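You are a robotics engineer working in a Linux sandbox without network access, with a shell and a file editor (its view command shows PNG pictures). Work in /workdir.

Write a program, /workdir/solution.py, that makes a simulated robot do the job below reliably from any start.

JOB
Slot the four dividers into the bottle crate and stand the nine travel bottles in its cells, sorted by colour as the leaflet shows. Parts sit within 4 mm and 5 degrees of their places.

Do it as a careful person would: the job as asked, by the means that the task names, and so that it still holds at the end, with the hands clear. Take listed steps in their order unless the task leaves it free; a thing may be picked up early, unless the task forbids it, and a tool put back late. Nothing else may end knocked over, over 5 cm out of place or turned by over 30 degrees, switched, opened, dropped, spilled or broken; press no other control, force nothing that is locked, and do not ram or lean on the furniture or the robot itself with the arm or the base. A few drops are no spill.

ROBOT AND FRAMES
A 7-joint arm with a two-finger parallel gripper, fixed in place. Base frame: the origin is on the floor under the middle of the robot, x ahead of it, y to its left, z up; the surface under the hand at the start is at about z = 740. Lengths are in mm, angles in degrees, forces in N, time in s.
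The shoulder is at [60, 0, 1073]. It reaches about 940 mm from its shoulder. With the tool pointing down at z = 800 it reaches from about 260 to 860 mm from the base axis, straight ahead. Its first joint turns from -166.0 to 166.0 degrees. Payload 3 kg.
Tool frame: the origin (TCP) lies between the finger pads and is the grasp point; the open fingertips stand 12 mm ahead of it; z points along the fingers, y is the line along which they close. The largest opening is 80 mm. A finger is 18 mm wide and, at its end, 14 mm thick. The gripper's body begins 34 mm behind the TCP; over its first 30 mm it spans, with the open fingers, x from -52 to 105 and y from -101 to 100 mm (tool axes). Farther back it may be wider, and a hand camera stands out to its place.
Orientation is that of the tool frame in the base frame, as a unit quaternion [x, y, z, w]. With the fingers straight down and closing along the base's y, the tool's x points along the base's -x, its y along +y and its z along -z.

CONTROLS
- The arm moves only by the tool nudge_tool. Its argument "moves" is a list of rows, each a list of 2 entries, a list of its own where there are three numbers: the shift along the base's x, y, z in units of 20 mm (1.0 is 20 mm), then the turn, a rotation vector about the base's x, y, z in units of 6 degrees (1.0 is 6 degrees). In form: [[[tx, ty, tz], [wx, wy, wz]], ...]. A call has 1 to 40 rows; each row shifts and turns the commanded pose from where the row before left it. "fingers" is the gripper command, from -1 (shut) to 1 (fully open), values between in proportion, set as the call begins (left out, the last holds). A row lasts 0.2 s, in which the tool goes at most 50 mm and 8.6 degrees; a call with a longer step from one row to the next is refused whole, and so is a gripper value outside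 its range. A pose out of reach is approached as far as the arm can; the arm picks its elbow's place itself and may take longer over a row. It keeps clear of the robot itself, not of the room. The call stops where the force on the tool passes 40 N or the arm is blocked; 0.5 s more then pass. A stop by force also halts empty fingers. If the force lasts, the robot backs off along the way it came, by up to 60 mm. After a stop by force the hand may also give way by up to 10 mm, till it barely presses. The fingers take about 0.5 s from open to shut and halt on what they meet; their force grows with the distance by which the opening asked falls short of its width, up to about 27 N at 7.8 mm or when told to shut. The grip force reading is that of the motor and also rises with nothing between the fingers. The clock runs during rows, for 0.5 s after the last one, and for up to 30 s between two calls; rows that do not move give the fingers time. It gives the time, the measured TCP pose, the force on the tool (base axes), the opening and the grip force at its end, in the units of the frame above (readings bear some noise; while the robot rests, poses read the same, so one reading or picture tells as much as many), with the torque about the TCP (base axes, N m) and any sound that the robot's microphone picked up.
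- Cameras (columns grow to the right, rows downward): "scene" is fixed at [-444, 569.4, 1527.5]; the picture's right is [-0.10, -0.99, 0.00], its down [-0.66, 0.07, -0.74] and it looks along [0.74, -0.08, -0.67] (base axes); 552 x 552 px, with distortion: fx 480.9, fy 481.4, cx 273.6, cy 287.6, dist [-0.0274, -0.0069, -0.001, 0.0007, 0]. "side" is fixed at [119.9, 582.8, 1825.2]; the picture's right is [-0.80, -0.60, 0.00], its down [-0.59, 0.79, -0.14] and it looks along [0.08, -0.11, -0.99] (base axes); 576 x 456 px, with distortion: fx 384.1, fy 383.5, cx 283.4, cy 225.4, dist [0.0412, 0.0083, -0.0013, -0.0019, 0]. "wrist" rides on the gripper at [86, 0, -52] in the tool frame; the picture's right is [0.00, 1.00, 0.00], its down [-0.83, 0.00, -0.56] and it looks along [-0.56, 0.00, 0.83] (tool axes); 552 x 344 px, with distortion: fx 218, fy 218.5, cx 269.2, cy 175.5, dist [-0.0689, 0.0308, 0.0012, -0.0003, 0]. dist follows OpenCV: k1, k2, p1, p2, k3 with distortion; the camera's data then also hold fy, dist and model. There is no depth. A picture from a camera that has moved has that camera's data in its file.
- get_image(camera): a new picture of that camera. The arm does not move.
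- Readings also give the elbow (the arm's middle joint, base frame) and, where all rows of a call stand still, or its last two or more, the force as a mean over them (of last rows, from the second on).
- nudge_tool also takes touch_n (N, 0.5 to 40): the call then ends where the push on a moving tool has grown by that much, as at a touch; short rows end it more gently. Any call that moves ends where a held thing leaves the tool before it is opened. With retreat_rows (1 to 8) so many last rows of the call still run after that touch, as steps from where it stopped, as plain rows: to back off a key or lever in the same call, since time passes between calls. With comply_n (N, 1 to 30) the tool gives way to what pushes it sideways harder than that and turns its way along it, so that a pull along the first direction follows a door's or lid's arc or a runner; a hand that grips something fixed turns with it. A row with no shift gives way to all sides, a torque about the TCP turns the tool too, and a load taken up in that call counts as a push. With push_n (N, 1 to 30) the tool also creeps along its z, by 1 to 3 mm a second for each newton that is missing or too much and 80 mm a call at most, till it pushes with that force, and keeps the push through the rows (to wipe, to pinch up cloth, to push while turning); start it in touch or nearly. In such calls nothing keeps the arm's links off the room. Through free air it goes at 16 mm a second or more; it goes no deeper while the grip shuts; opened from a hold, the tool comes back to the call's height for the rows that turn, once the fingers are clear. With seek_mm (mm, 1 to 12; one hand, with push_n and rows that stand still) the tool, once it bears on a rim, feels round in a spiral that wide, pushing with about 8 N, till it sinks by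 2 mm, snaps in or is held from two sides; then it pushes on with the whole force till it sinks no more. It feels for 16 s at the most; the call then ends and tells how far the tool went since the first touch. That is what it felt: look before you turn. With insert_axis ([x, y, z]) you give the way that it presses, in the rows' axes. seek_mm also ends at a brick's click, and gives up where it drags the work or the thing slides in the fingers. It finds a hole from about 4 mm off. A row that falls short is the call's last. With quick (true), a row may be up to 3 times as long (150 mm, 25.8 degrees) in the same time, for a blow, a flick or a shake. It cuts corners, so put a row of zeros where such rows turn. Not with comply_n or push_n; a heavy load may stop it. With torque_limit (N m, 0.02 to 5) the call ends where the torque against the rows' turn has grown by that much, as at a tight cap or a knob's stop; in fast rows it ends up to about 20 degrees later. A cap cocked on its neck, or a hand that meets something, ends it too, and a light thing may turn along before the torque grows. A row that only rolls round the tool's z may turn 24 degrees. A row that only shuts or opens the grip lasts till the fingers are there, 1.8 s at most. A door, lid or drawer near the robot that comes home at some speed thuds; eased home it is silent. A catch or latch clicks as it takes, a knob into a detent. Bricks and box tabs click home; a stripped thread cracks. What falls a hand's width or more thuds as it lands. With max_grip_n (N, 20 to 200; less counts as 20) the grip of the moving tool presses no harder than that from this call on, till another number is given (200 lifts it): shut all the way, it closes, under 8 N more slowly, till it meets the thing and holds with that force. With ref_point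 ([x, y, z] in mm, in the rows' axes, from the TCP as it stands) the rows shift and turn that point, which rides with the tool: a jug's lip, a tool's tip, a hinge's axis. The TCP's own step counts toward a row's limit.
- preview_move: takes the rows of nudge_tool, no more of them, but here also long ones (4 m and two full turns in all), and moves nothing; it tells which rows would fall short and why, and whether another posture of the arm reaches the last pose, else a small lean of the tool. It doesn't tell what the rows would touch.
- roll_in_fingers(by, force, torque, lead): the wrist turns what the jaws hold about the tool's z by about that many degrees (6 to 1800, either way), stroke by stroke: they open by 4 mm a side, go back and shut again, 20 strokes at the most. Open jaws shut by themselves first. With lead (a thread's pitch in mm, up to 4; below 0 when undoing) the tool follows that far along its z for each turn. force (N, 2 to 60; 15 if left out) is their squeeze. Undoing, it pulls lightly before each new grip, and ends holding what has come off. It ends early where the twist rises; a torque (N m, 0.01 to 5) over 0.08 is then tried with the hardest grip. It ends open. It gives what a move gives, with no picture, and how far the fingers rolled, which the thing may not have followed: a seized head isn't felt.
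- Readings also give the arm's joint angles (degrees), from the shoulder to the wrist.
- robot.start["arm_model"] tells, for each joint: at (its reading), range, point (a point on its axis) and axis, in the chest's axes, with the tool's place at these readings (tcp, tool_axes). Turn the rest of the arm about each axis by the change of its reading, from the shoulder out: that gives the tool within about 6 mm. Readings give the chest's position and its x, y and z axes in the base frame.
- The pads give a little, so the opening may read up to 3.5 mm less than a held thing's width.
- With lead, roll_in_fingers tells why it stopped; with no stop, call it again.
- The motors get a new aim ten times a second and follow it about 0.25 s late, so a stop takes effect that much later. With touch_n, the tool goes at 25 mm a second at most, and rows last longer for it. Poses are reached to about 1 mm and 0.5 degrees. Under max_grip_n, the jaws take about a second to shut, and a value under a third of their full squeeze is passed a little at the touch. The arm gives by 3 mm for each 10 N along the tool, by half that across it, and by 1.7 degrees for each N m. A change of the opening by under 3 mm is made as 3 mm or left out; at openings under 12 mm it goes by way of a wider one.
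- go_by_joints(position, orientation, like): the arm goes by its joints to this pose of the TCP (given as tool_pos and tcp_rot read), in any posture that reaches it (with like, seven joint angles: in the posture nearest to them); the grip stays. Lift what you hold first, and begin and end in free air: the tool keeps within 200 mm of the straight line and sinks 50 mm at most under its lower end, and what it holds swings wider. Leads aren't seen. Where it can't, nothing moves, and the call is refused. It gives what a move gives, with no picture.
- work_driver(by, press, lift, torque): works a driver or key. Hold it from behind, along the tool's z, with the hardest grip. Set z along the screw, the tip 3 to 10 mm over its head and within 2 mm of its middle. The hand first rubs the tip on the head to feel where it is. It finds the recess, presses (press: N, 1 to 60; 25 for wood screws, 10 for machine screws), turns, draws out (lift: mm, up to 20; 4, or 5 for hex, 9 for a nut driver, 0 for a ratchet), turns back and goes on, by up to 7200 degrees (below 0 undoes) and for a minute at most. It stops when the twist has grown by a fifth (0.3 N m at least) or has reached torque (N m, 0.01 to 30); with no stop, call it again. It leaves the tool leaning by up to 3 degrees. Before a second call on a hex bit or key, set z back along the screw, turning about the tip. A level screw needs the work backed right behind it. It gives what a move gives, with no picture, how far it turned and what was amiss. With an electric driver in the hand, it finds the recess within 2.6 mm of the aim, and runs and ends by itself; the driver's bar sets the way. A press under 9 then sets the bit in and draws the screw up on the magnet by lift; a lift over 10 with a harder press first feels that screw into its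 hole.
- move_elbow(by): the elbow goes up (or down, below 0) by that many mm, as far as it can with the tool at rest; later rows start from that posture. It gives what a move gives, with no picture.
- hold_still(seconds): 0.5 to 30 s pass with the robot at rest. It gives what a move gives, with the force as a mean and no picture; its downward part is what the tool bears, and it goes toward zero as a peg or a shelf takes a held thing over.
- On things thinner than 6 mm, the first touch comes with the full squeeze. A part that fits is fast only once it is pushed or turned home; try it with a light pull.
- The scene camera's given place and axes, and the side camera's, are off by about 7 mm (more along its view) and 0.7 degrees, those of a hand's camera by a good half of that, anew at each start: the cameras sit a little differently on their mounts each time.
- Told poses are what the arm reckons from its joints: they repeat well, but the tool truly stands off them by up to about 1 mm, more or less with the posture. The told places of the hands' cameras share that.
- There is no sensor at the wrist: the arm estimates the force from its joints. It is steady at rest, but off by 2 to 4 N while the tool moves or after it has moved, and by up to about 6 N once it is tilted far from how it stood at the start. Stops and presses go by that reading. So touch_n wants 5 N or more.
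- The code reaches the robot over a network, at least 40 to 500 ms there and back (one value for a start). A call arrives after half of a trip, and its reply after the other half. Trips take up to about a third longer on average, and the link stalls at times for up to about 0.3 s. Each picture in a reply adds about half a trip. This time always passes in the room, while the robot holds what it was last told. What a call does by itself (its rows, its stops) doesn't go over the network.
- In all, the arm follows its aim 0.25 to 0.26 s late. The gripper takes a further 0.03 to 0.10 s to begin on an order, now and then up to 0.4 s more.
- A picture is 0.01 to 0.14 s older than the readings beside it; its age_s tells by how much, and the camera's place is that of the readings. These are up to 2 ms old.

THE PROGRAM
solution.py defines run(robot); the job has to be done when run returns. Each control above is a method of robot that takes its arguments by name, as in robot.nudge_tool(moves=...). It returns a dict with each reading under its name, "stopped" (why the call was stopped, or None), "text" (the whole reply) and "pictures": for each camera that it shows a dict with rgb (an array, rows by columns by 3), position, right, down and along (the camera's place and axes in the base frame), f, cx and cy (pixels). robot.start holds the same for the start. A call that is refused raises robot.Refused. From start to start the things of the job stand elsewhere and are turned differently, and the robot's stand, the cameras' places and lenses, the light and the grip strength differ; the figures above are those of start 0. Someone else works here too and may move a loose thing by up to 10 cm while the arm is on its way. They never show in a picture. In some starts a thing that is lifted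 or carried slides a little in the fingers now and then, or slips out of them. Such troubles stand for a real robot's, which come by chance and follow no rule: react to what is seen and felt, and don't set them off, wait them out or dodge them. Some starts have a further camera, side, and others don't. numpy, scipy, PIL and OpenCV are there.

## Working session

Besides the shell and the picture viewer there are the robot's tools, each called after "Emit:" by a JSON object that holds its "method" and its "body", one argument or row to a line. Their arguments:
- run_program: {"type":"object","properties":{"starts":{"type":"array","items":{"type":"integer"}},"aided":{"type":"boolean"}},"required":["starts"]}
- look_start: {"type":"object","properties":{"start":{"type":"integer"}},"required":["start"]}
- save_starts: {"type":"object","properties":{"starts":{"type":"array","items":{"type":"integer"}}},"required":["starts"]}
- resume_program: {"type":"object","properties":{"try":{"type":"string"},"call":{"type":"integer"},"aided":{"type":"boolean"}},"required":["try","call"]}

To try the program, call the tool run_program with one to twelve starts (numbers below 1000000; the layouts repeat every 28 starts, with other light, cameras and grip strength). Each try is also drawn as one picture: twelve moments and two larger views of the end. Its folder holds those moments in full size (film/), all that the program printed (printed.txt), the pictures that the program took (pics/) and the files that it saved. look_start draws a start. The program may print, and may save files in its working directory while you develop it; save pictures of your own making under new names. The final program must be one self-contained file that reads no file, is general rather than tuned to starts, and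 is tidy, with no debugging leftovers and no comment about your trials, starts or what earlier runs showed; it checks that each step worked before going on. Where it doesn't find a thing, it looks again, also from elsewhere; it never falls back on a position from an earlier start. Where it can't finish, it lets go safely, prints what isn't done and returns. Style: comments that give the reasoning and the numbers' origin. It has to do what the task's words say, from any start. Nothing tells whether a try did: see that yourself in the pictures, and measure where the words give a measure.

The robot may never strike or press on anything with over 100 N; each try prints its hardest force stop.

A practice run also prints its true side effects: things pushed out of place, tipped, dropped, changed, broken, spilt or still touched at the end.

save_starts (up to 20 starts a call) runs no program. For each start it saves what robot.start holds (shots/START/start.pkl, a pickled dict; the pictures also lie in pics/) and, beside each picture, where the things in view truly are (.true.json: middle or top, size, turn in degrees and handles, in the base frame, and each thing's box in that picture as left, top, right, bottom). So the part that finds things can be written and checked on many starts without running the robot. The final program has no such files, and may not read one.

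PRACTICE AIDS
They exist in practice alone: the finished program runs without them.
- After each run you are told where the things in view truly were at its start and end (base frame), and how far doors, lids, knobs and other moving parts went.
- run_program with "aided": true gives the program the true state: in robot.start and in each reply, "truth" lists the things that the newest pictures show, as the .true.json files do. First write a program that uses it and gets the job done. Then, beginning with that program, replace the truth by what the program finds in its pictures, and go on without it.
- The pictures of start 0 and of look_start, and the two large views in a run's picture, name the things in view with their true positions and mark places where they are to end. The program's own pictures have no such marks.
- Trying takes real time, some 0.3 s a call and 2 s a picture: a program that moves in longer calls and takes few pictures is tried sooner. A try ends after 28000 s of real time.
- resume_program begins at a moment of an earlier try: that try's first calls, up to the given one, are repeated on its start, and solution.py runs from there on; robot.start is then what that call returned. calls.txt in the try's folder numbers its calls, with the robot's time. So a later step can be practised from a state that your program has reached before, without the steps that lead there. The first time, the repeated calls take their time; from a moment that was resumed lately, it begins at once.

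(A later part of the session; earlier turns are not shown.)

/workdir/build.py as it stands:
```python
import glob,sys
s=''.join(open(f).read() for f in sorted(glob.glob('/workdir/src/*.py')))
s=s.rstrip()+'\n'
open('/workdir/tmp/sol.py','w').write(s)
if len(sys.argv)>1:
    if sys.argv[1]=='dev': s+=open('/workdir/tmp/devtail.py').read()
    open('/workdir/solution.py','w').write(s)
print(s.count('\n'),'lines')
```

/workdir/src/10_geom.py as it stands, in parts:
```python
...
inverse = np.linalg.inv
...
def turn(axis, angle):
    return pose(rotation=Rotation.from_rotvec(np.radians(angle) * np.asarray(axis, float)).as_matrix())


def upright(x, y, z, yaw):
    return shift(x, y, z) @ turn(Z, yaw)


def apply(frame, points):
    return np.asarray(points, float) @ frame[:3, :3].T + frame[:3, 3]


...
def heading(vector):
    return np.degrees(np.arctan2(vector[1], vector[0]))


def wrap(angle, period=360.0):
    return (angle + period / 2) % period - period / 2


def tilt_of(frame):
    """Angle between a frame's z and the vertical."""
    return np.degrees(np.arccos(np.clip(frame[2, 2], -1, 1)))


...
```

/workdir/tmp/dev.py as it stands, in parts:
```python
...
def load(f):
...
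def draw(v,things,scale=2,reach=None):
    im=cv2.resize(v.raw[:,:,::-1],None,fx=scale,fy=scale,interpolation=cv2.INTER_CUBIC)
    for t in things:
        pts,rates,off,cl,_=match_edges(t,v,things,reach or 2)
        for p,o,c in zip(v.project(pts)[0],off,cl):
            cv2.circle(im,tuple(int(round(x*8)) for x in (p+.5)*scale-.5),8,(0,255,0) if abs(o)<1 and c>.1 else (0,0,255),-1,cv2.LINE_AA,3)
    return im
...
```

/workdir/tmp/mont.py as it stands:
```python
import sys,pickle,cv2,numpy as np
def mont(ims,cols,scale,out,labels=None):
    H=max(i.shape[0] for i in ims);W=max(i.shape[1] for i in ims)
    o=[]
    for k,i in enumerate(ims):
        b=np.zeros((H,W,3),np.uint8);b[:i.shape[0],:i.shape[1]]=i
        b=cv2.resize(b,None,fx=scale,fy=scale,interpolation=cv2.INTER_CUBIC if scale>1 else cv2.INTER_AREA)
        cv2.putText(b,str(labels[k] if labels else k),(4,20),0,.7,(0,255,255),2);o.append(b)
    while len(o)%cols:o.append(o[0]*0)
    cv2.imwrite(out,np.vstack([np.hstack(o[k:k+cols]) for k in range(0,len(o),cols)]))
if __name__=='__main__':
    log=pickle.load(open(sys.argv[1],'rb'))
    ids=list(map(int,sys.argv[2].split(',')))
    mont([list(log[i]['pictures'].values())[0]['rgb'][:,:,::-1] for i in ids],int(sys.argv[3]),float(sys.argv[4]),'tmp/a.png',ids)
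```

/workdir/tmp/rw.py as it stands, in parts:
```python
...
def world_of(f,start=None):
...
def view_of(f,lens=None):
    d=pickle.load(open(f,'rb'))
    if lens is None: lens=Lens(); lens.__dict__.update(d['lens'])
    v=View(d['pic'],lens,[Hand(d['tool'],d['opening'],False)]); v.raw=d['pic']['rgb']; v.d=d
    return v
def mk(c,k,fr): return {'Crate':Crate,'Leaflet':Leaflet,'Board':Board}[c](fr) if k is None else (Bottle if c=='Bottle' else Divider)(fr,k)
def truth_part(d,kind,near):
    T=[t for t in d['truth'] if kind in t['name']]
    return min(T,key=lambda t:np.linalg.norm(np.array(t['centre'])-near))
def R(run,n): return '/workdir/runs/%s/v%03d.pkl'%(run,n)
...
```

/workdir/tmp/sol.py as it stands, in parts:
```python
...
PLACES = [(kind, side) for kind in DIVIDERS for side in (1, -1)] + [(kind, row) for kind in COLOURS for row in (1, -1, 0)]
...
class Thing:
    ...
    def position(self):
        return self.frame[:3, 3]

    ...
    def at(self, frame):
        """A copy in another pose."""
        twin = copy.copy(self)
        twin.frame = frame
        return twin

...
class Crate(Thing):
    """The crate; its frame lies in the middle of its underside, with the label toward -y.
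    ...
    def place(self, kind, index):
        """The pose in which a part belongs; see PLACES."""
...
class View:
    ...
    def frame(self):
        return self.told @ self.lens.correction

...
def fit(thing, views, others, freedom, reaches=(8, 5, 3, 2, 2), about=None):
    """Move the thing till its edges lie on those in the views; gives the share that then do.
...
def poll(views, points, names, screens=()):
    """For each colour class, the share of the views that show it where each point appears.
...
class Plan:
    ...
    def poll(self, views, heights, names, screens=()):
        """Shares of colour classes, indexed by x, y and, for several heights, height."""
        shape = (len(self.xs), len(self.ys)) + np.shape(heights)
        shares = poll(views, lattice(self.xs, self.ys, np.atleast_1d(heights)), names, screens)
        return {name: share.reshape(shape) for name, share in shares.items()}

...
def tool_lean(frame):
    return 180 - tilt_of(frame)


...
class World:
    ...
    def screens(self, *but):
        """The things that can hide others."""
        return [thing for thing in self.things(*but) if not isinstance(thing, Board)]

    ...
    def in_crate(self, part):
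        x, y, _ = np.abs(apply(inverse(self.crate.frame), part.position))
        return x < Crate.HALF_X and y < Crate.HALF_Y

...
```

```bash
cd /workdir; cat tmp/rw.py; head -3 runs/012_start6/trace.txt | cut -c1-250; head -5 runs/012_start3/trace.txt | cut -c1-250; cat tmp/t5.py tmp/run5.sh; ls tmp/data data 2>/dev/null | head -40 | tr '\n' ' '
```

```text
"""rebuild a world from a saved view"""
from dev import *
START=pickle.load(open('/workdir/shots/12/start.pkl','rb')) if glob.glob('/workdir/shots/12/start.pkl') else None
def world_of(f,start=None):
    d=pickle.load(open(f,'rb')); w=World(); w.lens.__dict__.update(d['lens'])
    for c,k,fr in d['things']:
        if c=='Crate': w.crate=Crate(fr)
        elif c=='Leaflet': w.leaflet=Leaflet(fr)
        elif c=='Board': w.boards.append(Board(fr))
        else: w.loose.append((Bottle if c=='Bottle' else Divider)(fr,k))
    for p in list(w.loose):
        for pl in PLACES:
            if pl[0]==p.kind and w.crate and w.sits_in(p,pl): w.loose.remove(p); w.placed[pl]=p; break
    w.table=d.get('table') and Table(d['table'][0])
    if w.table: w.table.height=d['table'][1]
    return w,d
def view_of(f,lens=None):
    d=pickle.load(open(f,'rb'))
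    if lens is None: lens=Lens(); lens.__dict__.update(d['lens'])
    v=View(d['pic'],lens,[Hand(d['tool'],d['opening'],False)]); v.raw=d['pic']['rgb']; v.d=d
    return v
def mk(c,k,fr): return {'Crate':Crate,'Leaflet':Leaflet,'Board':Board}[c](fr) if k is None else (Bottle if c=='Bottle' else Divider)(fr,k)
def truth_part(d,kind,near):
    T=[t for t in d['truth'] if kind in t['name']]
    return min(T,key=lambda t:np.linalg.norm(np.array(t['centre'])-near))
def R(run,n): return '/workdir/runs/%s/v%03d.pkl'%(run,n)
def crop(v,im,p,half=(110,110),scale=2):
    c=(v.project(np.array([p],float))[0][0]*scale).astype(int); h=np.array(half)*scale
    c=np.clip(c,h,np.array(im.shape[1::-1])-h); return im[c[1]-h[1]:c[1]+h[1],c[0]-h[0]:c[0]+h[0]]
   0    0 c0 survey from v0
 141   80 c46 surveyed to v17 {} [-16.   6.] table 739.5 boards 2 True [('teal', 57), ('teal', 83), ('teal', 67), ('orange', 26), ('pink', 41), ('orange', 53)]
 151   80 c46 MOVE ('long', 1) orange [ 410. -408.  838.] tilt 26 grip [ 0.  0. 44.] w 52.0 open 70 lean 11/15 -> None [ 540. -260.  808.] tilt 0
   0    0 c0 survey from v0
 118   95 c47 PRINT Looking again: it found no way there; nothing moved.
 118   95 c47 survey from v17
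 146  137 c60 surveyed to v23 {} [ 83. 105.] table 739.9 boards 1 True [('orange', 44), ('pink', 91), ('orange', 45), ('orange', 41)]
 148  137 c60 MOVE ('long', 1) orange [345. 434. 824.] tilt 41 grip [ 0.  0. 44.] w 52.0 open 70 lean 41/14 -> None [180. 520. 808.] tilt 0
from dev import *
def terr(thing,T,key):
    c=thing.position-(35*Z if isinstance(thing,Divider) else 0)
    best=min([t for t in T if key in t['name']],key=lambda t:np.linalg.norm(np.array(t['centre'])-c))
    return best,np.array(c-best['centre'])
for s in map(int,sys.argv[1:]):
    lens,V,T=load(f'data/s{s}.pkl'); t0=time.time()
    tb=find_table(V); lo,hi=tb.low-40,tb.high+40
    crate=find_crate(V[:-5],Plan(lo,hi,4),740)
    fit(crate,V[:-5],(),(30,30,10,.001,.001,20)); q=calibrate(lens,crate,V[-5:],())
    table=crate.position[2]; ok=face_label(crate,V,()); b,e=terr(crate,T,'crate')
    boards=find_boards(V,Plan(lo,hi,6),table); lf=find_leaflet(V,Plan(lo,hi,6),table)
    [fit(b,V,[crate],SLIDING) for b in boards+[lf]]
    solids=[crate]+([lf] if lf else [])
    D=[]
    for b in boards:
        w={k:2-sum(d.kind==k for d in D) for k in DIVIDERS}
        D+=find_dividers(V,Plan(b.position[:2]-220,b.position[:2]+220,3),table,w,solids+D)
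    print(s,'div',' | '.join('%s e%.1f y%.1f q%.2f'%(d.kind[0],np.linalg.norm(terr(d,T,d.kind)[1][:2]),wrap(heading(d.frame[:3,0])-terr(d,T,d.kind)[0]['yaw'],180),divider_quality(d,V,solids+D)) for d in D),round(time.time()-t0,1))
    tb.height=table; [v.set_apart(crate) for v in V]
    B=find_standing_bottles(V,tb,dict.fromkeys(COLOURS,3),solids+D); print('    standing',len(B),round(time.time()-t0,1))
    for c in COLOURS:
        n=3-sum(b.colour==c for b in B)
        if n: B+=find_fallen_bottles(V,tb,c,n,solids+B)
    out=[]
    for b in B:
        sh=fit(b,V,solids+B,FREE,(3,2,2)); t,e=terr(b,T,b.colour)
        out.append('%s e%.0f t%.0f/%d q%.2f/%.2f'%(b.colour[0],np.linalg.norm(e),tilt_of(b.frame),t['tilt'],sh,bottle_evidence(b,V,solids+B)[b.colour]))
    print('   ',len(B),' | '.join(out),round(time.time()-t0,1),flush=True)
cd /workdir; python3 build.py; export OMP_NUM_THREADS=1; python3 tmp/t5.py 0 1 2 3 6 7 > tmp/o1.txt 2>&1 & python3 tmp/t5.py 8 9 11 15 19 25 > tmp/o2.txt 2>&1; wait; cat tmp/o1.txt tmp/o2.txt
data: s0.pkl s1.pkl s11.pkl s15.pkl s16.pkl s19.pkl s2.pkl s25.pkl s3.pkl s6.pkl s7.pkl s8.pkl s9.pkl 
```

```bash
cd /workdir/tmp; cat > q1.py <<'E'
from rw import *
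ims=[]
for run,ns in (('012_start6',(0,1)),('012_start3',(0,1)),('012_start25',(0,1,2,3,4))):
    for n in ns:
        v=view_of(R(run,n)); sh=np.array([60,0]); az=heading(v.d['tool'][:3,3]-[60,0,0])
        out=[]
        for d in (-44,-33,-26,-22,-11,11,22,26,33,44):
            pts=np.array([(60+r*np.cos(np.radians(az+d)),r*np.sin(np.radians(az+d)),740) for r in range(300,900,20)])
            out.append(round(float(poll([v],pts,['table'])['table'].sum()),1))
        print(run,n,round(az),out)
        if n<2 and run!='012_start25': ims.append(np.hstack([v.raw,np.repeat((255*v.classes['table'])[...,None],3,2).astype(np.uint8)]))
im=np.vstack([np.hstack(ims[:2]),np.hstack(ims[2:])]); cv2.imwrite('q1.png',cv2.resize(im,None,fx=.7,fy=.7)[...,::-1])
E
python3 q1.py
```

```text
012_start6 0 6 [9.8, 6.6, 5.4, 3.3, 19.0, 10.8, 0.0, 0.0, 0.3, 1.3]
012_start6 1 -16 [11.2, 2.1, 1.8, 11.5, 6.9, 17.7, 6.6, 6.2, 9.1, 6.9]
012_start3 0 105 [7.9, 13.1, 6.2, 4.6, 4.6, 0.0, 0.0, 0.0, 2.9, 0.8]
012_start3 1 83 [3.7, 13.1, 2.1, 2.3, 10.4, 3.3, 0.0, 0.0, 0.6, 0.7]
012_start25 0 11 [0.0, 0.0, 0.0, 0.0, 5.9, 10.2, 3.1, 3.2, 3.2, 10.0]
012_start25 1 33 [0.0, 6.1, 6.9, 6.9, 12.8, 2.3, 4.6, 4.6, 11.7, 6.0]
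012_start25 2 55 [11.5, 11.9, 3.6, 3.8, 2.7, 12.3, 6.2, 6.9, 6.9, 12.2]
012_start25 3 77 [5.5, 3.1, 5.4, 4.6, 11.5, 6.9, 0.0, 0.0, 2.3, 0.7]
012_start25 4 77 [3.8, 2.3, 11.5, 7.7, 12.3, 6.2, 5.4, 9.2, 3.1, 0.0]
```

View /workdir/tmp/q1.png

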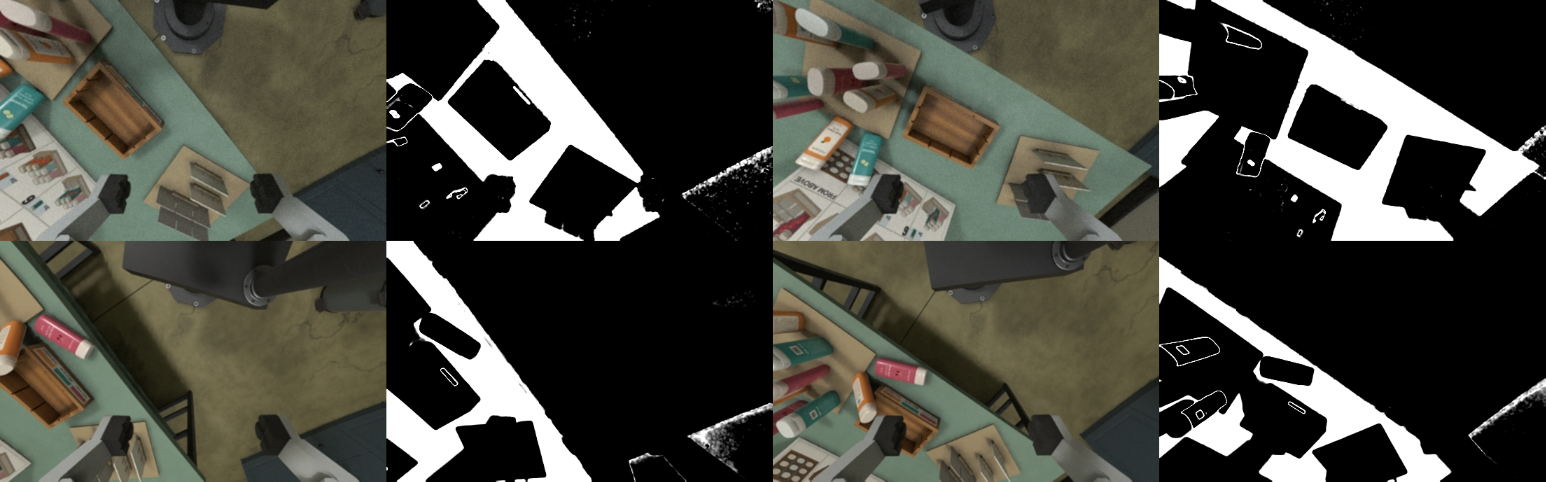

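```bash
cd /workdir; f=runs/012_start25/trace.txt; n=$(grep -n "c198 MOVE" $f | cut -d: -f1); sed -n "$n,+6p" $f | cut -c1-190; echo ...; n=$(grep -n "c253 MOVE" $f | cut -d: -f1); sed -n "$n,+22p" $f | cut -c1-190; echo ...;  n=$(grep -n "c516 MOVE" $f | cut -d: -f1); sed -n "$n,+36p" $f | cut -c1-190 | grep -v "survey from"; tail -32 $f | grep "MOVE\|PRINT\|END" | cut -c1-150
```

```text
 259  380 c198 MOVE ('pink', 1) pink [383. 289. 815.] tilt 0 grip [ 0.  0. 44.] w 30.0 open 48 lean 0/0 -> ('pink', 1) [307. 565. 817.] tilt 0
 260  383 c201    fit v68 0.83 d [ 0.3  0.5 -0.   0.1 -0.  -1.9] pink@[383.3 289.2 814.6] tilt0.1 err[0.3 2.2 0.6] yaw-2.2 ttilt0
 262  390 c203    fit v69 0.80 d [ 0.4  0.1 -0.4  0.7 -0.   1.6] pink@[383.7 289.3 814.2] tilt0.7 err[0.7 2.3 0.2] yaw-0.6 ttilt0
 264  395 c205    grip 28.3 [ 2.1 -0.3  1.4]
 267  400 c208    ! go_by_joints the held thing left the tool [] [384.9, 304.4, 1063.7] [1.6, -1.0, -0.1] [0.02, 0.31, -0.47] 0.0
 267  400 c208 PRINT Looking again: the part slipped out of the fingers.
 267  400 c208 survey from v70
...
 348  485 c253 MOVE ('pink', 1) orange [586. 402. 762.] tilt 91 grip [  0.   0. -28.] w 52.0 open 70 lean 1/0 -> None [120. 560. 757.] tilt 89
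 352  501 c256    fit v88 0.71 d [ 0.1 -0.   0.1 -0.   0.1 -0. ] orange@[585.6 402.3 762.2] tilt91.0 err[-0.  -0.8  0.7] yaw-0.2 ttilt90
 355  512 c258    fit v89 0.66 d [ 0.6 -0.2 -1.2 -0.3  0.2 -0. ] orange@[584.3 402.2 762. ] tilt90.7 err[ 0.6 -1.  -0.5] yaw-0.0 ttilt90
 357  517 c260    grip 50.7 [2.2 0.4 1.7]
 358  519 c261    shortcut None
 365  528 c264    held v90 0.63/75 d [-9.2  0.4 -2.7 -0.  -3.3  1. ] orange@[ 129.1  559.9 1061.3] tilt93.6 err[ -1.1   0.7 -10.1] yaw-0.7 ttilt92
 375  543 c268    held v91 0.65/75 d [-0.2  0.1 -0.5  0.  -0.5 -0.4] orange@[119.2 559.1 781.6] tilt90.2 err[ -1.1   1.5 -10.2] yaw-0.8 ttilt88
 377  547 c269    ! nudge_tool stopped in row 1: TOUCH [] [139.6, 558.0, 754.8] [0.4, -1.3, 1.5] [-0.05, -0.01, -0.38] 50.7
 380  554 c275    fit v93 0.58 d [-1.   1.5 -1.   2.7  0.5 -2.8] orange@[121.1 560.9 756.5] tilt92.7 err[ -2.    0.9 -11. ] yaw0.4 ttilt90
 386  554 c275 MOVE ('pink', 1) orange [121. 561. 757.] tilt 92 grip [  0.   0. -28.] w 52.0 open 70 lean 3/0 -> None [120. 560. 757.] tilt 89
 388  562 c278    fit v94 0.67 d [-0.4  0.3 10.2 -0.  -0.  -0. ] orange@[110.9 562.3 756.4] tilt92.7 err[-2.5  1.2 -0.8] yaw0.4 ttilt90
 392  573 c280    fit v95 0.67 d [ 0.4 -0.1 -0.7  0.2 -0.  -0. ] orange@[111.6 561.9 756.3] tilt92.9 err[-2.1  1.1 -1.5] yaw0.3 ttilt90
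 393  577 c282    grip 50.7 [1.4 0.2 1. ]
 394  579 c283    shortcut 2
 396  581 c285    held v96 0.76/30 d [ 1.   0.5  1.4 -0.1  0.3 -0. ] orange@[118.9 560.3 801.4] tilt89.5 err[-1.4  1.4 -0.8] yaw0.1 ttilt88
 401  584 c288    held v97 0.71/75 d [-1.  -0.2 -0.  -0.1 -0.3 -0.5] orange@[119.9 559.8 780.9] tilt90.5 err[-1.   0.9 -1.8] yaw0.1 ttilt88
 403  588 c289    ! nudge_tool stopped in row 1: TOUCH [] [148.8, 556.6, 759.4] [0.6, 0.1, 0.8] [-0.19, -0.22, -0.31] 50.7
 406  595 c295    fit v99 0.66 d [-0.8 -0.9 -0.7  0.2 -0.7  0.6] orange@[120.8 560.7 754.2] tilt90.2 err[-1.9 -0.8 -1.6] yaw0.2 ttilt90
 411  595 c295 MOVE ('pink', 1) orange [121. 561. 754.] tilt 90 grip [ 0.  4. 48.] w 52.0 open 70 lean 45/45 -> None [120. 560. 808.] tilt 0
 414  605 c298    fit v100 0.70 d [-0.6  0.   0.9 -0.  -0.1  0. ] orange@[120.  561.4 754.2] tilt90.2 err[-2.5 -0.8 -0.7] yaw0.2 ttilt90
 417  617 c300    fit v101 0.69 d [ 0.8  0.2 -0.3 -0.1 -0.2  0. ] orange@[120.1 560.6 754.4] tilt90.1 err[-1.7 -0.6 -0.9] yaw-0.0 ttilt90
 419  622 c302    grip 48.7 [ 0.7 -0.4 -1. ]
 420  623 c303    shortcut 17
...
 779 1110 c516 MOVE ('teal', 0) teal [621.  80. 754.] tilt 90 grip [ 0.  4. 48.] w 52.0 open 70 lean 45/45 -> None [620.  80. 808.] tilt 0
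 783 1125 c519    fit v172 0.80 d [-0.8  0.1  0.6  0.   0.3 -0. ] teal@[619.9  79.6 754.5] tilt90.6 err[ 0.2 -0.5 -1.8] yaw0.5 ttilt90
 787 1136 c521    fit v173 0.81 d [ 0.6 -0.3  0.2 -0.3 -0.2  0. ] teal@[620.4  79.2 754.3] tilt90.3 err[ 0.9 -0.8 -1.6] yaw0.3 ttilt90
 788 1141 c523    grip 48.7 [ 1.4 -0.5 -0.7]
 789 1143 c524    shortcut 25
 798 1157 c527    held v174 0.68/75 d [-6.4 -0.4 -2.   0.1  4.2 -0.1] teal@[620.4  79.3 858.5] tilt4.3 err[-0.5  0.5  4.5] yaw-0.0 ttilt0
 802 1161 c530    held v175 0.70/69 d [-1.8 -0.3 -1.3  0.  -1.1  0.2] teal@[619.3  80.1 834.4] tilt0.8 err[-1.1 -0.5  6.4] yaw-0.1 ttilt4
 803 1164 c531    ! nudge_tool stopped in row 1: TOUCH [] [624.3, 75.5, 852.9] [2.2, -0.2, 2.4] [-0.48, -0.12, -0.31] 48.7
 805 1164 c532    held v176 0.75/69 d [-9.1  0.1 -7.3  0.   0.3  0.1] teal@[619.1  80.  824.8] tilt0.4 err[-0.8 -0.4 17.8] yaw-0.2 ttilt3
 806 1167 c533 PRINT Looking again: the teal bottle did not go down into its place.
 827 1193 c558 surveyed to v189 {} [11. 33. 55. 77.] table 740.1 boards 2 True [('pink', 91)]
 832 1200 c560    held v189 0.81/27 d [ 0.5  0.   0.2 -0.  -6.2 -0.2] teal@[ 331.6  691.8 1032.3] tilt5.9 err[-1.5 -3.4 23.1] yaw-0.6 ttilt7
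 837 1210 c563    held v190 0.85/19 d [-6.5 -0.1 -7.2 -0.   1.9  0.2] teal@[341.  699.4 841.9] tilt2.1 err[-0.5 -1.2 33. ] yaw-0.2 ttilt1
 838 1212 c564    ! nudge_tool stopped in row 1: TOUCH [] [346.4, 696.8, 858.5] [0.7, 0.4, 1.0] [-0.66, -0.16, -0.37] 48.4
 839 1212 c565    held v191 0.86/1 d [-0.3 -0.1 -0.1 -0.   0.6  0.1] teal@[341.2 699.6 839.6] tilt2.2 err[-0.6 -1.  32.7] yaw-0.2 ttilt1
 839 1213 c566 PRINT Looking again: the teal bottle did not go down into its place.
 860 1240 c591 surveyed to v204 {} [11. 33. 55. 77.] table 740.1 boards 2 True [('pink', 91)]
 864 1246 c593    held v204 0.89/1 d [ 0.2  1.2 -0.4 -0.1 -0.3 -0.1] teal@[ 639.1  100.5 1041.9] tilt0.4 err[ 0.3 -0.7 33.8] yaw-0.2 ttilt3
 869 1256 c595 PRINT Looking again: the arm fell short.
 891 1283 c621 surveyed to v217 {} [11. 33. 55. 77.] table 740.1 boards 2 True [('pink', 91)]
 896 1291 c623    held v217 0.77/30 d [-0.5 -0.9  0.5  0.1 -1.6  0.3] teal@[ 334.2  693.7 1041.4] tilt1.5 err[-0.6 -0.9 33.4] yaw-0.4 ttilt6
 901 1301 c625 PRINT Looking again: the arm fell short.
 925 1328 c651 surveyed to v230 {} [11. 33. 55. 77.] table 740.1 boards 2 True [('pink', 91)]
 930 1336 c653    held v230 0.81/7 d [ 0.8  0.8 -0.3 -0.1 -1.3 -0.2] teal@[ 639.6   99.9 1041.4] tilt0.9 err[ 0.3 -0.2 33.4] yaw-0.9 ttilt4
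 934 1345 c655 PRINT Looking again: the arm fell short.
 955 1372 c681 surveyed to v243 {} [11. 33. 55. 77.] table 740.1 boards 2 True [('pink', 91)]
 962 1387 c683    ! nudge_tool stopped in row 6: TOUCH [] [60.3, 620.4, 852.0] [1.4, -0.9, -0.3] [-0.28, -0.36, -0.39] 48.2
 963 1390 c685 PRINT Looking again: a part had to be set down.
 983 1416 c711 surveyed to v255 {} [11. 33. 55. 77.] table 740.1 boards 2 True [('pink', 91), ('teal', 87)]
 990 1416 c711 MOVE ('teal', 0) teal [ 59. 608. 759.] tilt 87 grip [0. 0. 0.] w 52.0 open 70 lean 12/14 -> None [-80. 820. 757.] tilt 89
 996 1436 c715    fit v255 0.95 d [ 0.  -0.1 -0.  -0.1  0.7  0. ] teal@[ 58.8 607.7 758.7] tilt87.2 err[-0.9  0.7  0.6] yaw0.6 ttilt87
1422 2026 c990 MOVE ('orange', 0) orange [160. 481. 807.] tilt 0 grip [ 0.  0. 44.] w 52.0 open 70 lean 0/0 -> ('orange', 0) [365. 450. 817.] tilt 0
1474 2082 c1012 NOMOVE ('pink', 0)
1474 2082 c1012 PRINT Looking again: no way was found to fetch a pink part.
1524 2132 c1037 NOMOVE ('pink', 0)
1524 2132 c1037 PRINT Looking again: no way was found to fetch a pink part.
1558 2186 c1062 MOVE ('teal', 0) teal [118. 579. 807.] tilt 0 grip [ 0.  0. 44.] w 30.0 open 48 lean 0/0 -> ('teal', 0) [323. 493. 855.] tilt 0
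1584 2241 c1086 PRINT Not in place: pink bottle
1584 2241 c1086 END
```

```bash
cd /workdir/tmp; cat dev.py; cat > q2.py <<'E'
from rw import *
run='012_start25'
w,d=world_of(R(run,142))
for p in w.loose: print(p.kind,p.position.round(),round(tilt_of(p.frame)),p.frame[:3,:3].round(2).tolist() if tilt_of(p.frame)>20 else '')
ims=[]
for n in (131,132,135,136):
    v=view_of(R(run,n)); ims.append(v.raw)
cv2.imwrite('q1.png',np.vstack([np.hstack(ims[:2]),np.hstack(ims[2:])])[...,::-1])
E
python3 q2.py
```

```text
import sys,pickle,glob,time,json
sys.path.insert(0,'/workdir/tmp')
from sol import *
np.set_printoptions(precision=2,suppress=True,linewidth=170)
from mont import mont
def load(f):
    log=pickle.load(open(f,'rb')); lens=Lens(); views=[]; T={}
    for r in log:
        if 'wrist' not in r['pictures']: continue
        q=r['reading']; tool=pose(q['tool_pos'],Rotation.from_quat(q['tcp_rot']).as_matrix())
        h=Hand(tool,q['finger_gap'],False)
        v=View(r['pictures']['wrist'],lens,[h]); v.raw=r['pictures']['wrist']['rgb']; views.append(v)
        for t in r.get('truth',[]): T[(t['name'],tuple(t['centre']))]=t
    return lens,views,list(T.values())
def draw(v,things,scale=2,reach=None):
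    im=cv2.resize(v.raw[:,:,::-1],None,fx=scale,fy=scale,interpolation=cv2.INTER_CUBIC)
    for t in things:
        pts,rates,off,cl,_=match_edges(t,v,things,reach or 2)
        for p,o,c in zip(v.project(pts)[0],off,cl):
            cv2.circle(im,tuple(int(round(x*8)) for x in (p+.5)*scale-.5),8,(0,255,0) if abs(o)<1 and c>.1 else (0,0,255),-1,cv2.LINE_AA,3)
    return im
PAL={'table':(0,120,0),'teal':(255,255,0),'pink':(255,0,255),'orange':(0,140,255),'wood':(0,40,100),'board':(100,160,160),'neutral':(255,255,255)}
def classim(v):
    return np.clip(sum(v.classes[k][...,None]*np.array(c) for k,c in PAL.items()),0,255).astype(np.uint8)
teal [593. 207. 815.] 0 
orange [515. 164. 815.] 0 
teal [464. 268. 815.] 0 
teal [621.  76. 754.] 92 [[0.99, 0.0, 0.14], [0.14, -0.03, -0.99], [-0.0, 1.0, -0.03]]
pink [417. 377. 758.] 91 [[-0.65, -0.27, 0.71], [0.65, 0.29, 0.7], [-0.4, 0.92, -0.01]]
orange [740. 200. 807.] 0 
orange [120. 562. 807.] 0 
```

View /workdir/tmp/q1.png

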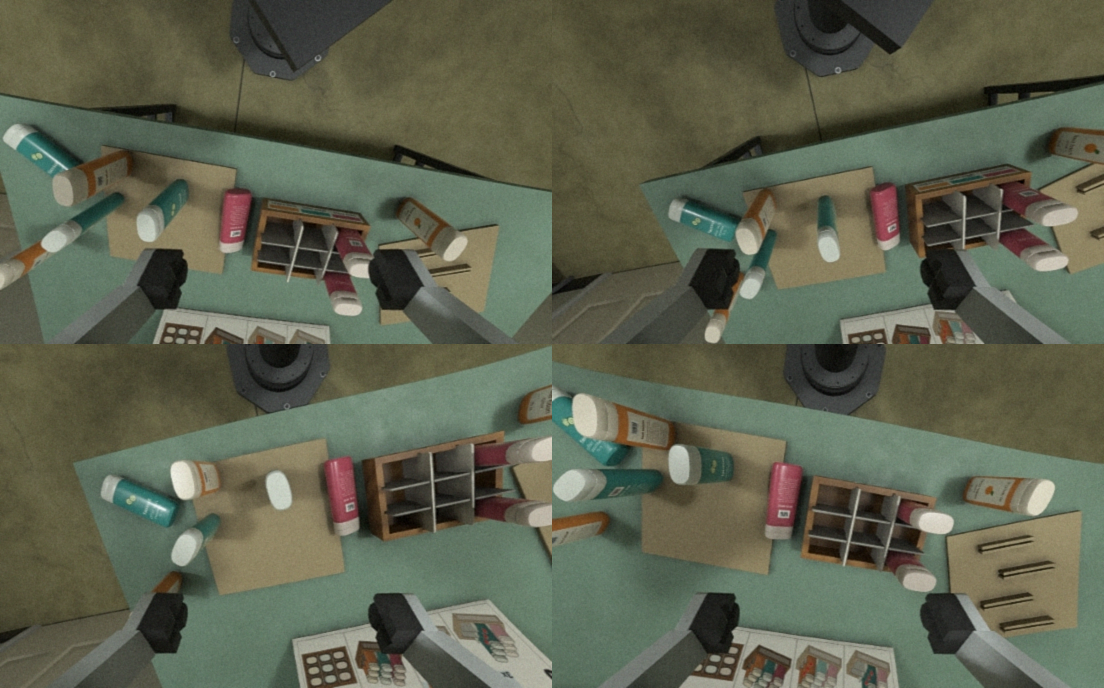

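```bash
cd /workdir/tmp; cat inhand.py | head -50; cat > q2.py <<'E'
from rw import *
run='012_start25'
ims=[]
for n in (90,96,174,176):
    v=view_of(R(run,n)); c,k,fr=v.d['held']; b=mk(c,k,fr)
    im=draw(v,[b],2); ims.append(im[100:688,220:860])
cv2.imwrite('q1.png',cv2.resize(np.hstack(ims),None,fx=.62,fy=.62,interpolation=cv2.INTER_AREA))
E
python3 q2.py
```

```text
from rw import *
import os
RUNS=('009_start12','010_start12','010_start0','010_start1','010_start2')
def held_views(cls='Bottle',runs=RUNS):
    out=[]
    for run in runs:
        k=0
        for f in sorted(glob.glob('/workdir/runs/%s/v*.pkl'%run)):
            d=pickle.load(open(f,'rb'))
            k=k+1 if d['held'] else 0
            if k in (1,2) and d['held'][0]==cls: out.append(f)
    return out
def true_frame(d,b):
    """truth pose, assuming it hangs upright"""
    t=truth_part(d,b.kind,b.position)
    return t,upright(*t['centre'],t['yaw'])
if __name__=='__main__':
    E={c:[] for c in COLOURS}
    for f in held_views():
        v=view_of(f); d=v.d; b=mk(*d['held']); t,fr=true_frame(d,b)
        if t['tilt']>1: continue
        b.frame=fr
        sh=fit(b,[v],(),(3,.7,3,.5,2,3),(8,5,3,2),about=d['tool'])
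        Rt=d['tool'][:3,:3]
        e=np.r_[(b.position-fr[:3,3])@Rt,(apply(b.frame,(0,0,-66))-apply(fr,(0,0,-66)))@Rt,tilt_of(b.frame),sh]
        E[b.kind].append(e)
        if abs(e[3])>2.5 or abs(e[5])>2.5: print(f[14:],b.kind,round(d['opening']),e)
    for c in E: print(c,len(E[c]),np.mean(E[c],0),np.std(E[c],0))
```

View /workdir/tmp/q1.png

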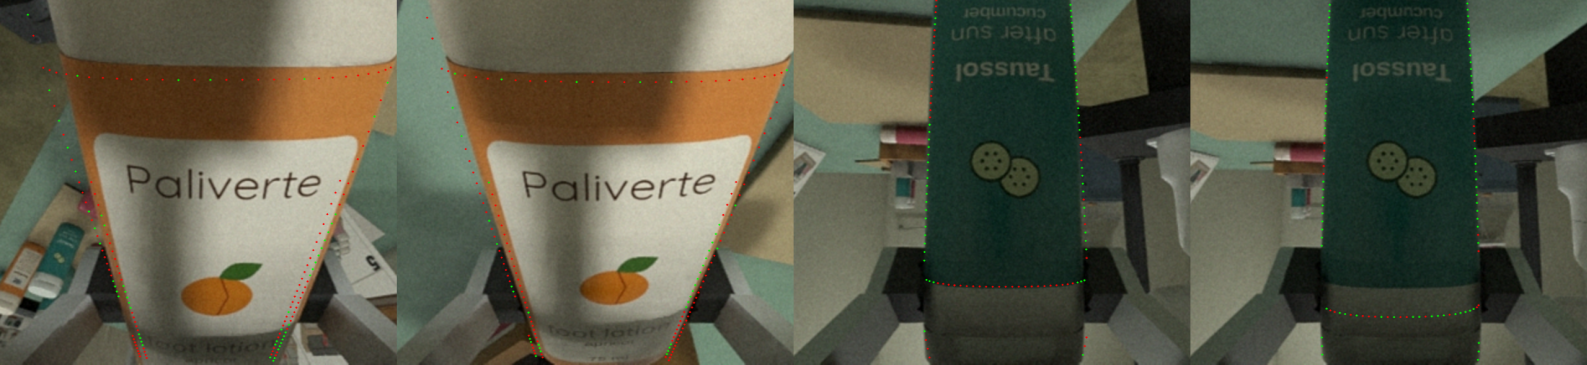

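```bash
cd /workdir; ls runs/012_start12 | grep -v "^v[0-9]*.pkl"; ls runs/012_start12/film | head -30 | tr '\n' ' '; ls runs/012_start12/pics | tail -4; cd tmp; cat > q3.py <<'E'
from rw import *
for run in sys.argv[1:]:
    fs=sorted(glob.glob('/workdir/runs/%s/v*.pkl'%run)); T={}
    d=pickle.load(open(fs[-1],'rb')); 
    if run==sys.argv[1]: print(d['truth'][0])
    c=[t for t in d['truth'] if 'crate' in t['name']][0]; F=upright(*c['centre'],c['yaw'])
    out=[]
    for t in d['truth']:
        if 'travel' in t['name']:
            p=apply(inverse(F),t['centre'])
            if abs(p[0])<100 and abs(p[1])<70: out.append((round(p[0]/61),round(p[1]/40),t['name'][0],wrap(p[0],61),wrap(p[1],40)))
    print(run,' '.join('%s%d(%.1f,%.1f)'%(o[2],o[1],o[3],o[4]) for o in sorted(out)))
E
python3 q3.py 012_start12 011_start1 012_start25 010_start12 010_start0 010_start2; f=../runs/012_start12/trace.txt;  n=$(grep -n "MOVE ('teal', 0)" $f | cut -d: -f1); sed -n "$n,+12p" $f | cut -c1-190
```

```text
calls.txt
film
film.png
pics
printed.txt
solution.py
trace.txt
00_0s.png 01_22s.png 02_47s.png 03_81s.png 04_120s.png 05_159s.png 06_220s.png 07_282s.png 08_355s.png 09_440s.png 10_543s.png 11_663s.png 414_wrist.json
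414_wrist.png
418_wrist.json
418_wrist.png
{'name': 'long divider', 'centre': [445.0, 220.0, 784.0], 'size': [188.0, 3.0, 70.0], 'yaw': -90.0, 'tilt': 0, 'foot_top_z': [749.0, 819.0]}
012_start12 p-1(-0.0,-2.0) p0(1.0,0.0) p1(0.0,1.0) t-1(0.0,1.0) t0(-4.0,2.0) t1(-1.0,0.0) o-1(0.0,-1.0) o0(0.0,-2.0) o1(0.0,0.0)
011_start1 p-1(0.2,0.4) p0(-0.5,3.5) p1(-0.5,0.3) t-1(-0.7,2.5) t0(1.4,2.8) t1(-0.7,1.7) o-1(1.9,-0.3) o0(-3.7,0.7) o1(-3.0,1.0)
012_start25 p-1(-1.2,-1.0) p1(-1.9,0.3) t-1(-4.2,0.4) t0(-2.8,0.0) t1(-1.4,1.0) o-1(1.9,-0.3) o0(-1.6,4.2) o1(-3.0,1.0)
 274  481 c273 MOVE ('teal', 0) teal [309. -78. 813.] tilt 0 grip [-0. -2. 59.] w 52.0 open 70 lean 30/29 -> ('teal', 0) [425. 219. 842.] tilt 0
 276  488 c276    fit v84 0.96 d [-0.4  0.9 -0.3  0.1  0.1  0.5] teal@[308.1 -78.8 813.2] tilt0.2 err[-1.8  0.8 -0.8] yaw-0.5 ttilt0
 278  494 c278    fit v85 0.93 d [ 0.5 -0.3 -0.5 -0.1  0.2  0.1] teal@[308.4 -78.3 812.9] tilt0.2 err[-1.3  0.5 -1.1] yaw-0.4 ttilt0
 280  499 c280    grip 47.9 [-0.5  0.4  1.1]
 285  509 c284    held v86 0.83/3 d [ 1.7 -1.  -0.5  0.2 -0.6 -0.7] teal@[423.  217.  999.8] tilt0.7 err[ 1.  -1.  -1.2] yaw1.0 ttilt0
 285  509 c284    fit v86 1.00 d [ 0.   0.5  0.   0.   0.  -0.1] crate@[425.1 218.5 765.9] tilt0.0 err[ 1.5  0.1 -1.1] yaw0.0 ttilt0
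 289  515 c288    held v87 0.92/1 d [-0.7  0.1  0.7  0.1  1.1  0.1] teal@[425.  218.8 889.9] tilt1.3 err[ 1.2 -0.9 -2.1] yaw0.7 ttilt1
 289  515 c288    fit v87 1.00 d [-0.3 -0.8 -0.   0.   0.   0.2] crate@[424.3 218.9 765.9] tilt0.0 err[ 1.1 -0.7 -1.1] yaw0.3 ttilt0
 293  524 c295    fit v89 0.95 d [ 1.   1.2 -0.9 -0.5 -0.1  0. ] teal@[426.3 217.5 813.5] tilt0.5 err[ 1.5 -0.7 -1.5] yaw0.0 ttilt0
 295  524 c295 MOVE ('orange', 1) orange [514. -35. 813.] tilt 0 grip [ 0.  0. 44.] w 30.0 open 48 lean 0/0 -> ('orange', 1) [465. 158. 816.] tilt 0
 297  531 c298    fit v90 0.92 d [ 0.1 -0.4 -0.  -0.1  0.1  2.8] orange@[514.2 -34.8 813.4] tilt0.2 err[-1.1  1.6 -0.6] yaw2.0 ttilt0
 299  538 c300    fit v91 0.81 d [ 0.2 -0.  -0.5 -0.  -0.  -2.2] orange@[514.1 -34.6 812.9] tilt0.0 err[-0.9  1.6 -1.1] yaw-0.3 ttilt0
 301  542 c302    grip 27.9 [-0.1 -0.3  2. ]Traceback (most recent call last):
  File "/workdir/tmp/q3.py", line 6, in <module>
    c=[t for t in d['truth'] if 'crate' in t['name']][0]; F=upright(*c['centre'],c['yaw'])
      ~~~~~~~~~~~~~~~~~~~~~~~~~~~~~~~~~~~~~~~~~~~~~~~^^^
IndexError: list index out of range
```

```bash
cd /workdir/tmp; cat > q3.py <<'E'
from rw import *
for run in sys.argv[1:]:
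    fs=sorted(glob.glob('/workdir/runs/%s/v*.pkl'%run)); H={}; F=None
    for f in fs:
        d=pickle.load(open(f,'rb'))
        for t in d['truth']:
            if 'crate' in t['name']: F=upright(*t['centre'],t['yaw'])
        if F is None: continue
        for t in d['truth']:
            if 'travel' in t['name']:
                p=apply(inverse(F),t['centre'])
                if abs(p[0])<100 and abs(p[1])<70 and p[2]<95:
                    k=(t['name'][0],round(p[1]/40)); e='(%.0f,%.0f%s)'%(wrap(p[0],61),wrap(p[1],40),',z%d'%(p[2]-48) if p[2]>49.5 else ',t%d'%t['tilt'] if t['tilt'] else '')
                    h=H.setdefault(k,[])
                    if not h or h[-1][1]!=e: h.append((f[-7:-4],e))
    print(run,[t['size'] for t in d['truth'] if 'travel' in t['name']][:1])
    for k,h in H.items(): print('  ',k,' '.join(a+b for a,b in h).replace('-0','0'))
E
python3 q3.py 012_start12 011_start1 012_start25; grep "MOVE ('\(or\|teal\)" ../runs/012_start12/trace.txt | cut -c1-150
```

```text
012_start12 [[52.0, 30.0, 133.0]]
   ('p', 1) 058(0,1)
   ('p', -1) 064(0,-2)
   ('p', 0) 070(1,0)
   ('t', 1) 076(-1,0)
   ('t', -1) 082(0,1)
   ('t', 0) 088(1,2) 107(-4,2)
   ('o', 1) 094(0,0)
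   ('o', -1) 100(0,-1)
   ('o', 0) 106(0,1,z36) 107(0,-2)
011_start1 [[52.0, 30.0, 133.0]]
   ('p', 1) 058(-1,2) 133(-1,0)
   ('p', -1) 064(0,0)
   ('p', 0) 084(0,-3) 139(-1,4)
   ('t', 1) 090(-1,2)
   ('t', -1) 146(-1,3)
   ('t', 0) 153(1,3)
   ('o', 1) 161(-3,1)
   ('o', -1) 170(2,0)
   ('o', 0) 189(-4,1)
012_start25 [[52.0, 30.0, 133.0]]
   ('p', 1) 110(-2,0)
   ('p', -1) 128(-1,-1)
   ('t', 1) 158(-1,1)
   ('t', -1) 164(-4,0)
   ('o', 1) 347(-3,1)
   ('o', -1) 354(2,0)
   ('o', 0) 360(-2,4)
   ('t', 0) 391(-3,0)
 230  396 c228 MOVE ('teal', 1) teal [522.  45. 813.] tilt 0 grip [ 0.  0. 44.] w 30.0 open 48 lean 0/0 -> ('teal', 1) [465. 218. 816.] tilt 0
 252  439 c250 MOVE ('teal', -1) teal [ 454. -138.  813.] tilt 0 grip [ 0.  0. 44.] w 30.0 open 48 lean 0/0 -> ('teal', -1) [385. 218. 816.] tilt 0
 274  481 c273 MOVE ('teal', 0) teal [309. -78. 813.] tilt 0 grip [-0. -2. 59.] w 52.0 open 70 lean 30/29 -> ('teal', 0) [425. 219. 842.] tilt 0
 295  524 c295 MOVE ('orange', 1) orange [514. -35. 813.] tilt 0 grip [ 0.  0. 44.] w 30.0 open 48 lean 0/0 -> ('orange', 1) [465. 158. 816.] tilt 0
 315  565 c317 MOVE ('orange', -1) orange [388.  38. 813.] tilt 0 grip [ 0.  0. 44.] w 30.0 open 48 lean 15/14 -> ('orange', -1) [385. 157. 816.] tilt
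 337  603 c339 MOVE ('orange', 0) orange [ 309. -167.  813.] tilt 0 grip [ 0.  0. 44.] w 52.0 open 70 lean 15/14 -> ('orange', 0) [424. 157. 853.] til
```

```bash
cd /workdir/tmp; cat > q4.py <<'E'
from rw import *
RUNS=sys.argv[1:] or ('011_start1','012_start12','012_start25')
rows=[]
for run in RUNS:
    fs=sorted(glob.glob('/workdir/runs/%s/v*.pkl'%run)); D=[pickle.load(open(f,'rb')) for f in fs]
    for i in range(1,len(D)-4):
        h=D[i]['held']
        if not(h and h[0]=='Bottle' and not D[i-1]['held'] and D[i+1]['held']): continue
        j=i
        while D[j]['held']: j+=1
        w,_=world_of(fs[j+1]); 
        if tilt_of(w.crate.frame)>0.5 or j-i>5: continue
        b=mk(*D[j-1]['held'])
        if not w.in_crate(b): continue
        C=[t for d in D[i:j+2] for t in d['truth'] if 'crate' in t['name']][0]; Fc=upright(*C['centre'][:2],740,C['yaw'])
        prior=inverse(D[i]['tool'])@h[2]
        v=view_of(fs[j-1]); tool=v.d['tool']; t=truth_part(v.d,b.kind,b.position)
        w0,_=world_of(fs[j-1]); cr=w0.crate.at(w0.crate.frame); v.riders.append(b); fit(cr,[v],w0.screens(w0.crate),(10,10,.01,.001,.001,5)); v.riders.pop()
        ce=cr.position-Fc[:3,3]; Rt=upright(0,0,0,heading(tool[:3,1])-90)[:3,:3]
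        out=[((tool@prior)[:3,3]-t['centre']-ce)@Rt]
        for fr in ((3,.7,3,.5,2,3),(1,.7,.4,.3,.4,3),(3,.7,.3,.3,.3,3)):
            g=b.at(tool@prior); sh=fit(g,[v],w0.screens(),fr,(8,5,3,2),about=tool); out.append((g.position-t['centre']-ce)@Rt)
        # after release
        v1,v2=view_of(fs[j]),view_of(fs[j+1]); t2=truth_part(v2.d,b.kind,b.position); pl=min(PLACES[4:],key=lambda p:np.linalg.norm(w.crate.place(*p)[:2,3]-b.position[:2]))
        p=w.placed.get(pl) or b; g=p.at(w.crate.place(*pl)); S=w.screens(p)
        cr=w.crate.at(w.crate.frame); fit(cr,[v1,v2],w.screens(w.crate),(10,10,.01,.001,.001,5)); ce2=cr.position-Fc[:3,3]
        fit(g,[v1,v2],S,(3,3,.3,.2,.2,4),(6,4,3,2)); chk=(g.position-t2['centre']-ce2)@Rt
        Fp=Crate(Fc); Fp.frame=Fc@turn(Z,0 if Fc[:3,0]@w.crate.frame[:3,0]>0 else 180); fin=(t2['centre']-Fp.place(*pl)[:3,3])@Rt
        hov=(t['centre']-Fp.place(*pl)[:3,3])@Rt
        r=np.r_[np.concatenate([o[:2] for o in out]),chk[:2],hov[:2],fin[:2],out[0][2],out[1][2]]; rows.append(r)
        print(run[4:],j,pl[0][0],pl[1],round(v.d['opening']),round(tool_lean(tool)),np.round(r,1))
rows=np.array(rows); print('prior  loose  tight  ztight  check  hover final'); print(rows.mean(0)); print(rows.std(0))
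E
python3 q4.py
```

```text
start1 58 p 1 28 0 [ 0.6  0.2  0.5 -1.1 -0.1 -0.7 -0.3 -0.6  0.5 -0.  -0.6  1.7 -0.6  1.7 -0.  -0.9]
start1 139 p 0 49 1 [ 0.5 -0.8 -1.3 -0.9 -0.8 -0.9 -1.  -1.  -0.4 -0.8  0.7  0.5  3.5  0.5  0.8 -0.2]
start1 146 t -1 28 1 [ 0.6  0.3  0.6 -0.8  0.2 -0.8 -0.4 -0.8  0.3 -0.8 -0.7  1.1 -0.7  2.5  1.  -0.1]
start1 153 t 0 28 1 [ 1.9 -0.9  0.9 -1.7  0.7 -1.7  0.3 -1.7  0.3 -0.6 -0.7  2.1  1.4  2.8  0.8 -1.1]
start1 161 o 1 28 3 [ 0.3 -0.4 -1.1 -0.7  0.8 -1.   0.9 -1.   0.3 -1.  -1.6  1.  -3.   1.   0.1  1.3]
start1 170 o -1 28 1 [ 0.1  0.8 -0.5  0.3 -0.2  0.4 -0.4  0.4 -0.5 -0.4  0.5 -0.3  1.9 -0.3  1.   0.2]
start1 189 o 0 28 2 [-1.1 -0.5 -2.9 -0.9 -1.2 -0.9 -1.3 -0.7  0.3 -1.1 -1.6  1.5 -3.7  0.8  1.1  2.2]
start12 58 p 1 28 0 [ 0.4 -0.4  0.6 -0.4  0.4 -0.4  0.3 -0.4 -0.2  0.4 -1.   1.  -0.  -1.  -0.  -0.7]
start12 64 p -1 48 16 [ 1.2  0.8  1.5 -0.6  0.2 -0.6  0.  -0.6 -0.6 -0.5 -2.  -0.  -2.  -0.  -0.5 -2. ]
start12 70 p 0 49 30 [-0.7  0.6 -0.3 -0.1 -0.  -0.1  0.1 -0.1 -0.3 -0.   0.   0.  -0.  -1.  -1.  -1.4]
start12 76 t 1 28 1 [ 0.8 -0.3  0.3  0.  -0.1  0.  -0.4  0.1 -0.  -0.2  0.   0.   1.  -0.   0.5 -1.1]
start12 82 t -1 28 1 [ 1.3 -0.2  0.   0.2 -0.4 -0.  -0.7 -0.2 -0.7 -0.1  0.   0.   0.  -1.   0.6 -1. ]
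start12 88 t 0 48 29 [ 1.1  1.3 -0.2 -0.1  0.1 -0.1  0.  -0.1 -0.3 -0.1  1.   0.   2.  -1.  -0.4 -1.3]
start12 94 o 1 28 1 [ 0.4 -0.4  0.6 -0.2 -0.4 -0.5 -0.6 -0.5 -0.2  0.2 -1.  -0.   0.   0.   0.9 -1. ]
start12 100 o -1 28 15 [ 0.5 -0.3 -0.4 -0.5 -0.3 -0.4 -0.4 -0.4 -0.5 -0.9  1.   0.  -0.   1.   0.2  0.2]
start12 107 o 0 49 14 [-0.9 -1.8 -0.1 -0.8 -0.2 -0.9  0.2 -0.8 -0.8 -0.8 -1.   0.   2.  -0.   0.6  0.5]
start25 110 p 1 28 0 [-0.8  0.4 -0.6  0.2 -0.7  0.2 -0.7  0.2 -0.9  0.1  0.5 -0.3  1.9 -0.2  0.8  0.6]
start25 128 p -1 28 14 [ 0.1  0.9 -0.1  0.3 -0.1  0.3 -0.   0.3 -1.  -0.7 -0.2 -0.4  1.2  1.  -0.4 -0.7]
start25 158 t 1 28 1 [ 2.9 -1.   2.3 -0.8  1.7 -1.1  1.5 -1.1  0.5 -0.3 -1.4  1.  -1.4  1.   0.5  0.9]
start25 164 t -1 28 1 [ 2.4 -0.3  2.4 -0.4  1.9 -0.5  1.5 -0.5  1.  -0.2 -2.1  1.1 -4.2  0.4  1.   1.3]
start25 347 o 1 28 1 [ 1.1 -1.7  2.4 -1.1  1.2 -1.1  0.3 -1.2  0.4 -1.  -2.3  0.3 -3.   1.   0.5 -0.1]
start25 354 o -1 28 2 [ 1.5 -0.8  2.2 -0.6  1.  -0.4  0.3 -0.4  0.1 -0.2  0.5  1.1  1.9 -0.3  0.6 -0.1]
start25 360 o 0 49 2 [-1.  -1.3 -1.3 -1.1 -0.9 -1.1 -1.  -1.1 -0.8 -0.3  0.7  0.9  4.2  1.6  1.1 -0.4]
start25 391 t 0 28 1 [ 0.1  0.3 -0.4  0.4 -0.4  0.4 -0.5  0.4 -0.2 -0.3  2.8  0.1  2.8  0.1  0.  -0.1]
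prior  loose  tight  ztight  check  hover final
[ 0.56 -0.23  0.22 -0.48  0.09 -0.5  -0.09 -0.5  -0.15 -0.4  -0.35  0.52  0.23  0.44  0.41 -0.2 ]
[1.01 0.8  1.28 0.54 0.78 0.53 0.7  0.53 0.52 0.4  1.19 0.69 2.22 1.03 0.55 0.98]
```

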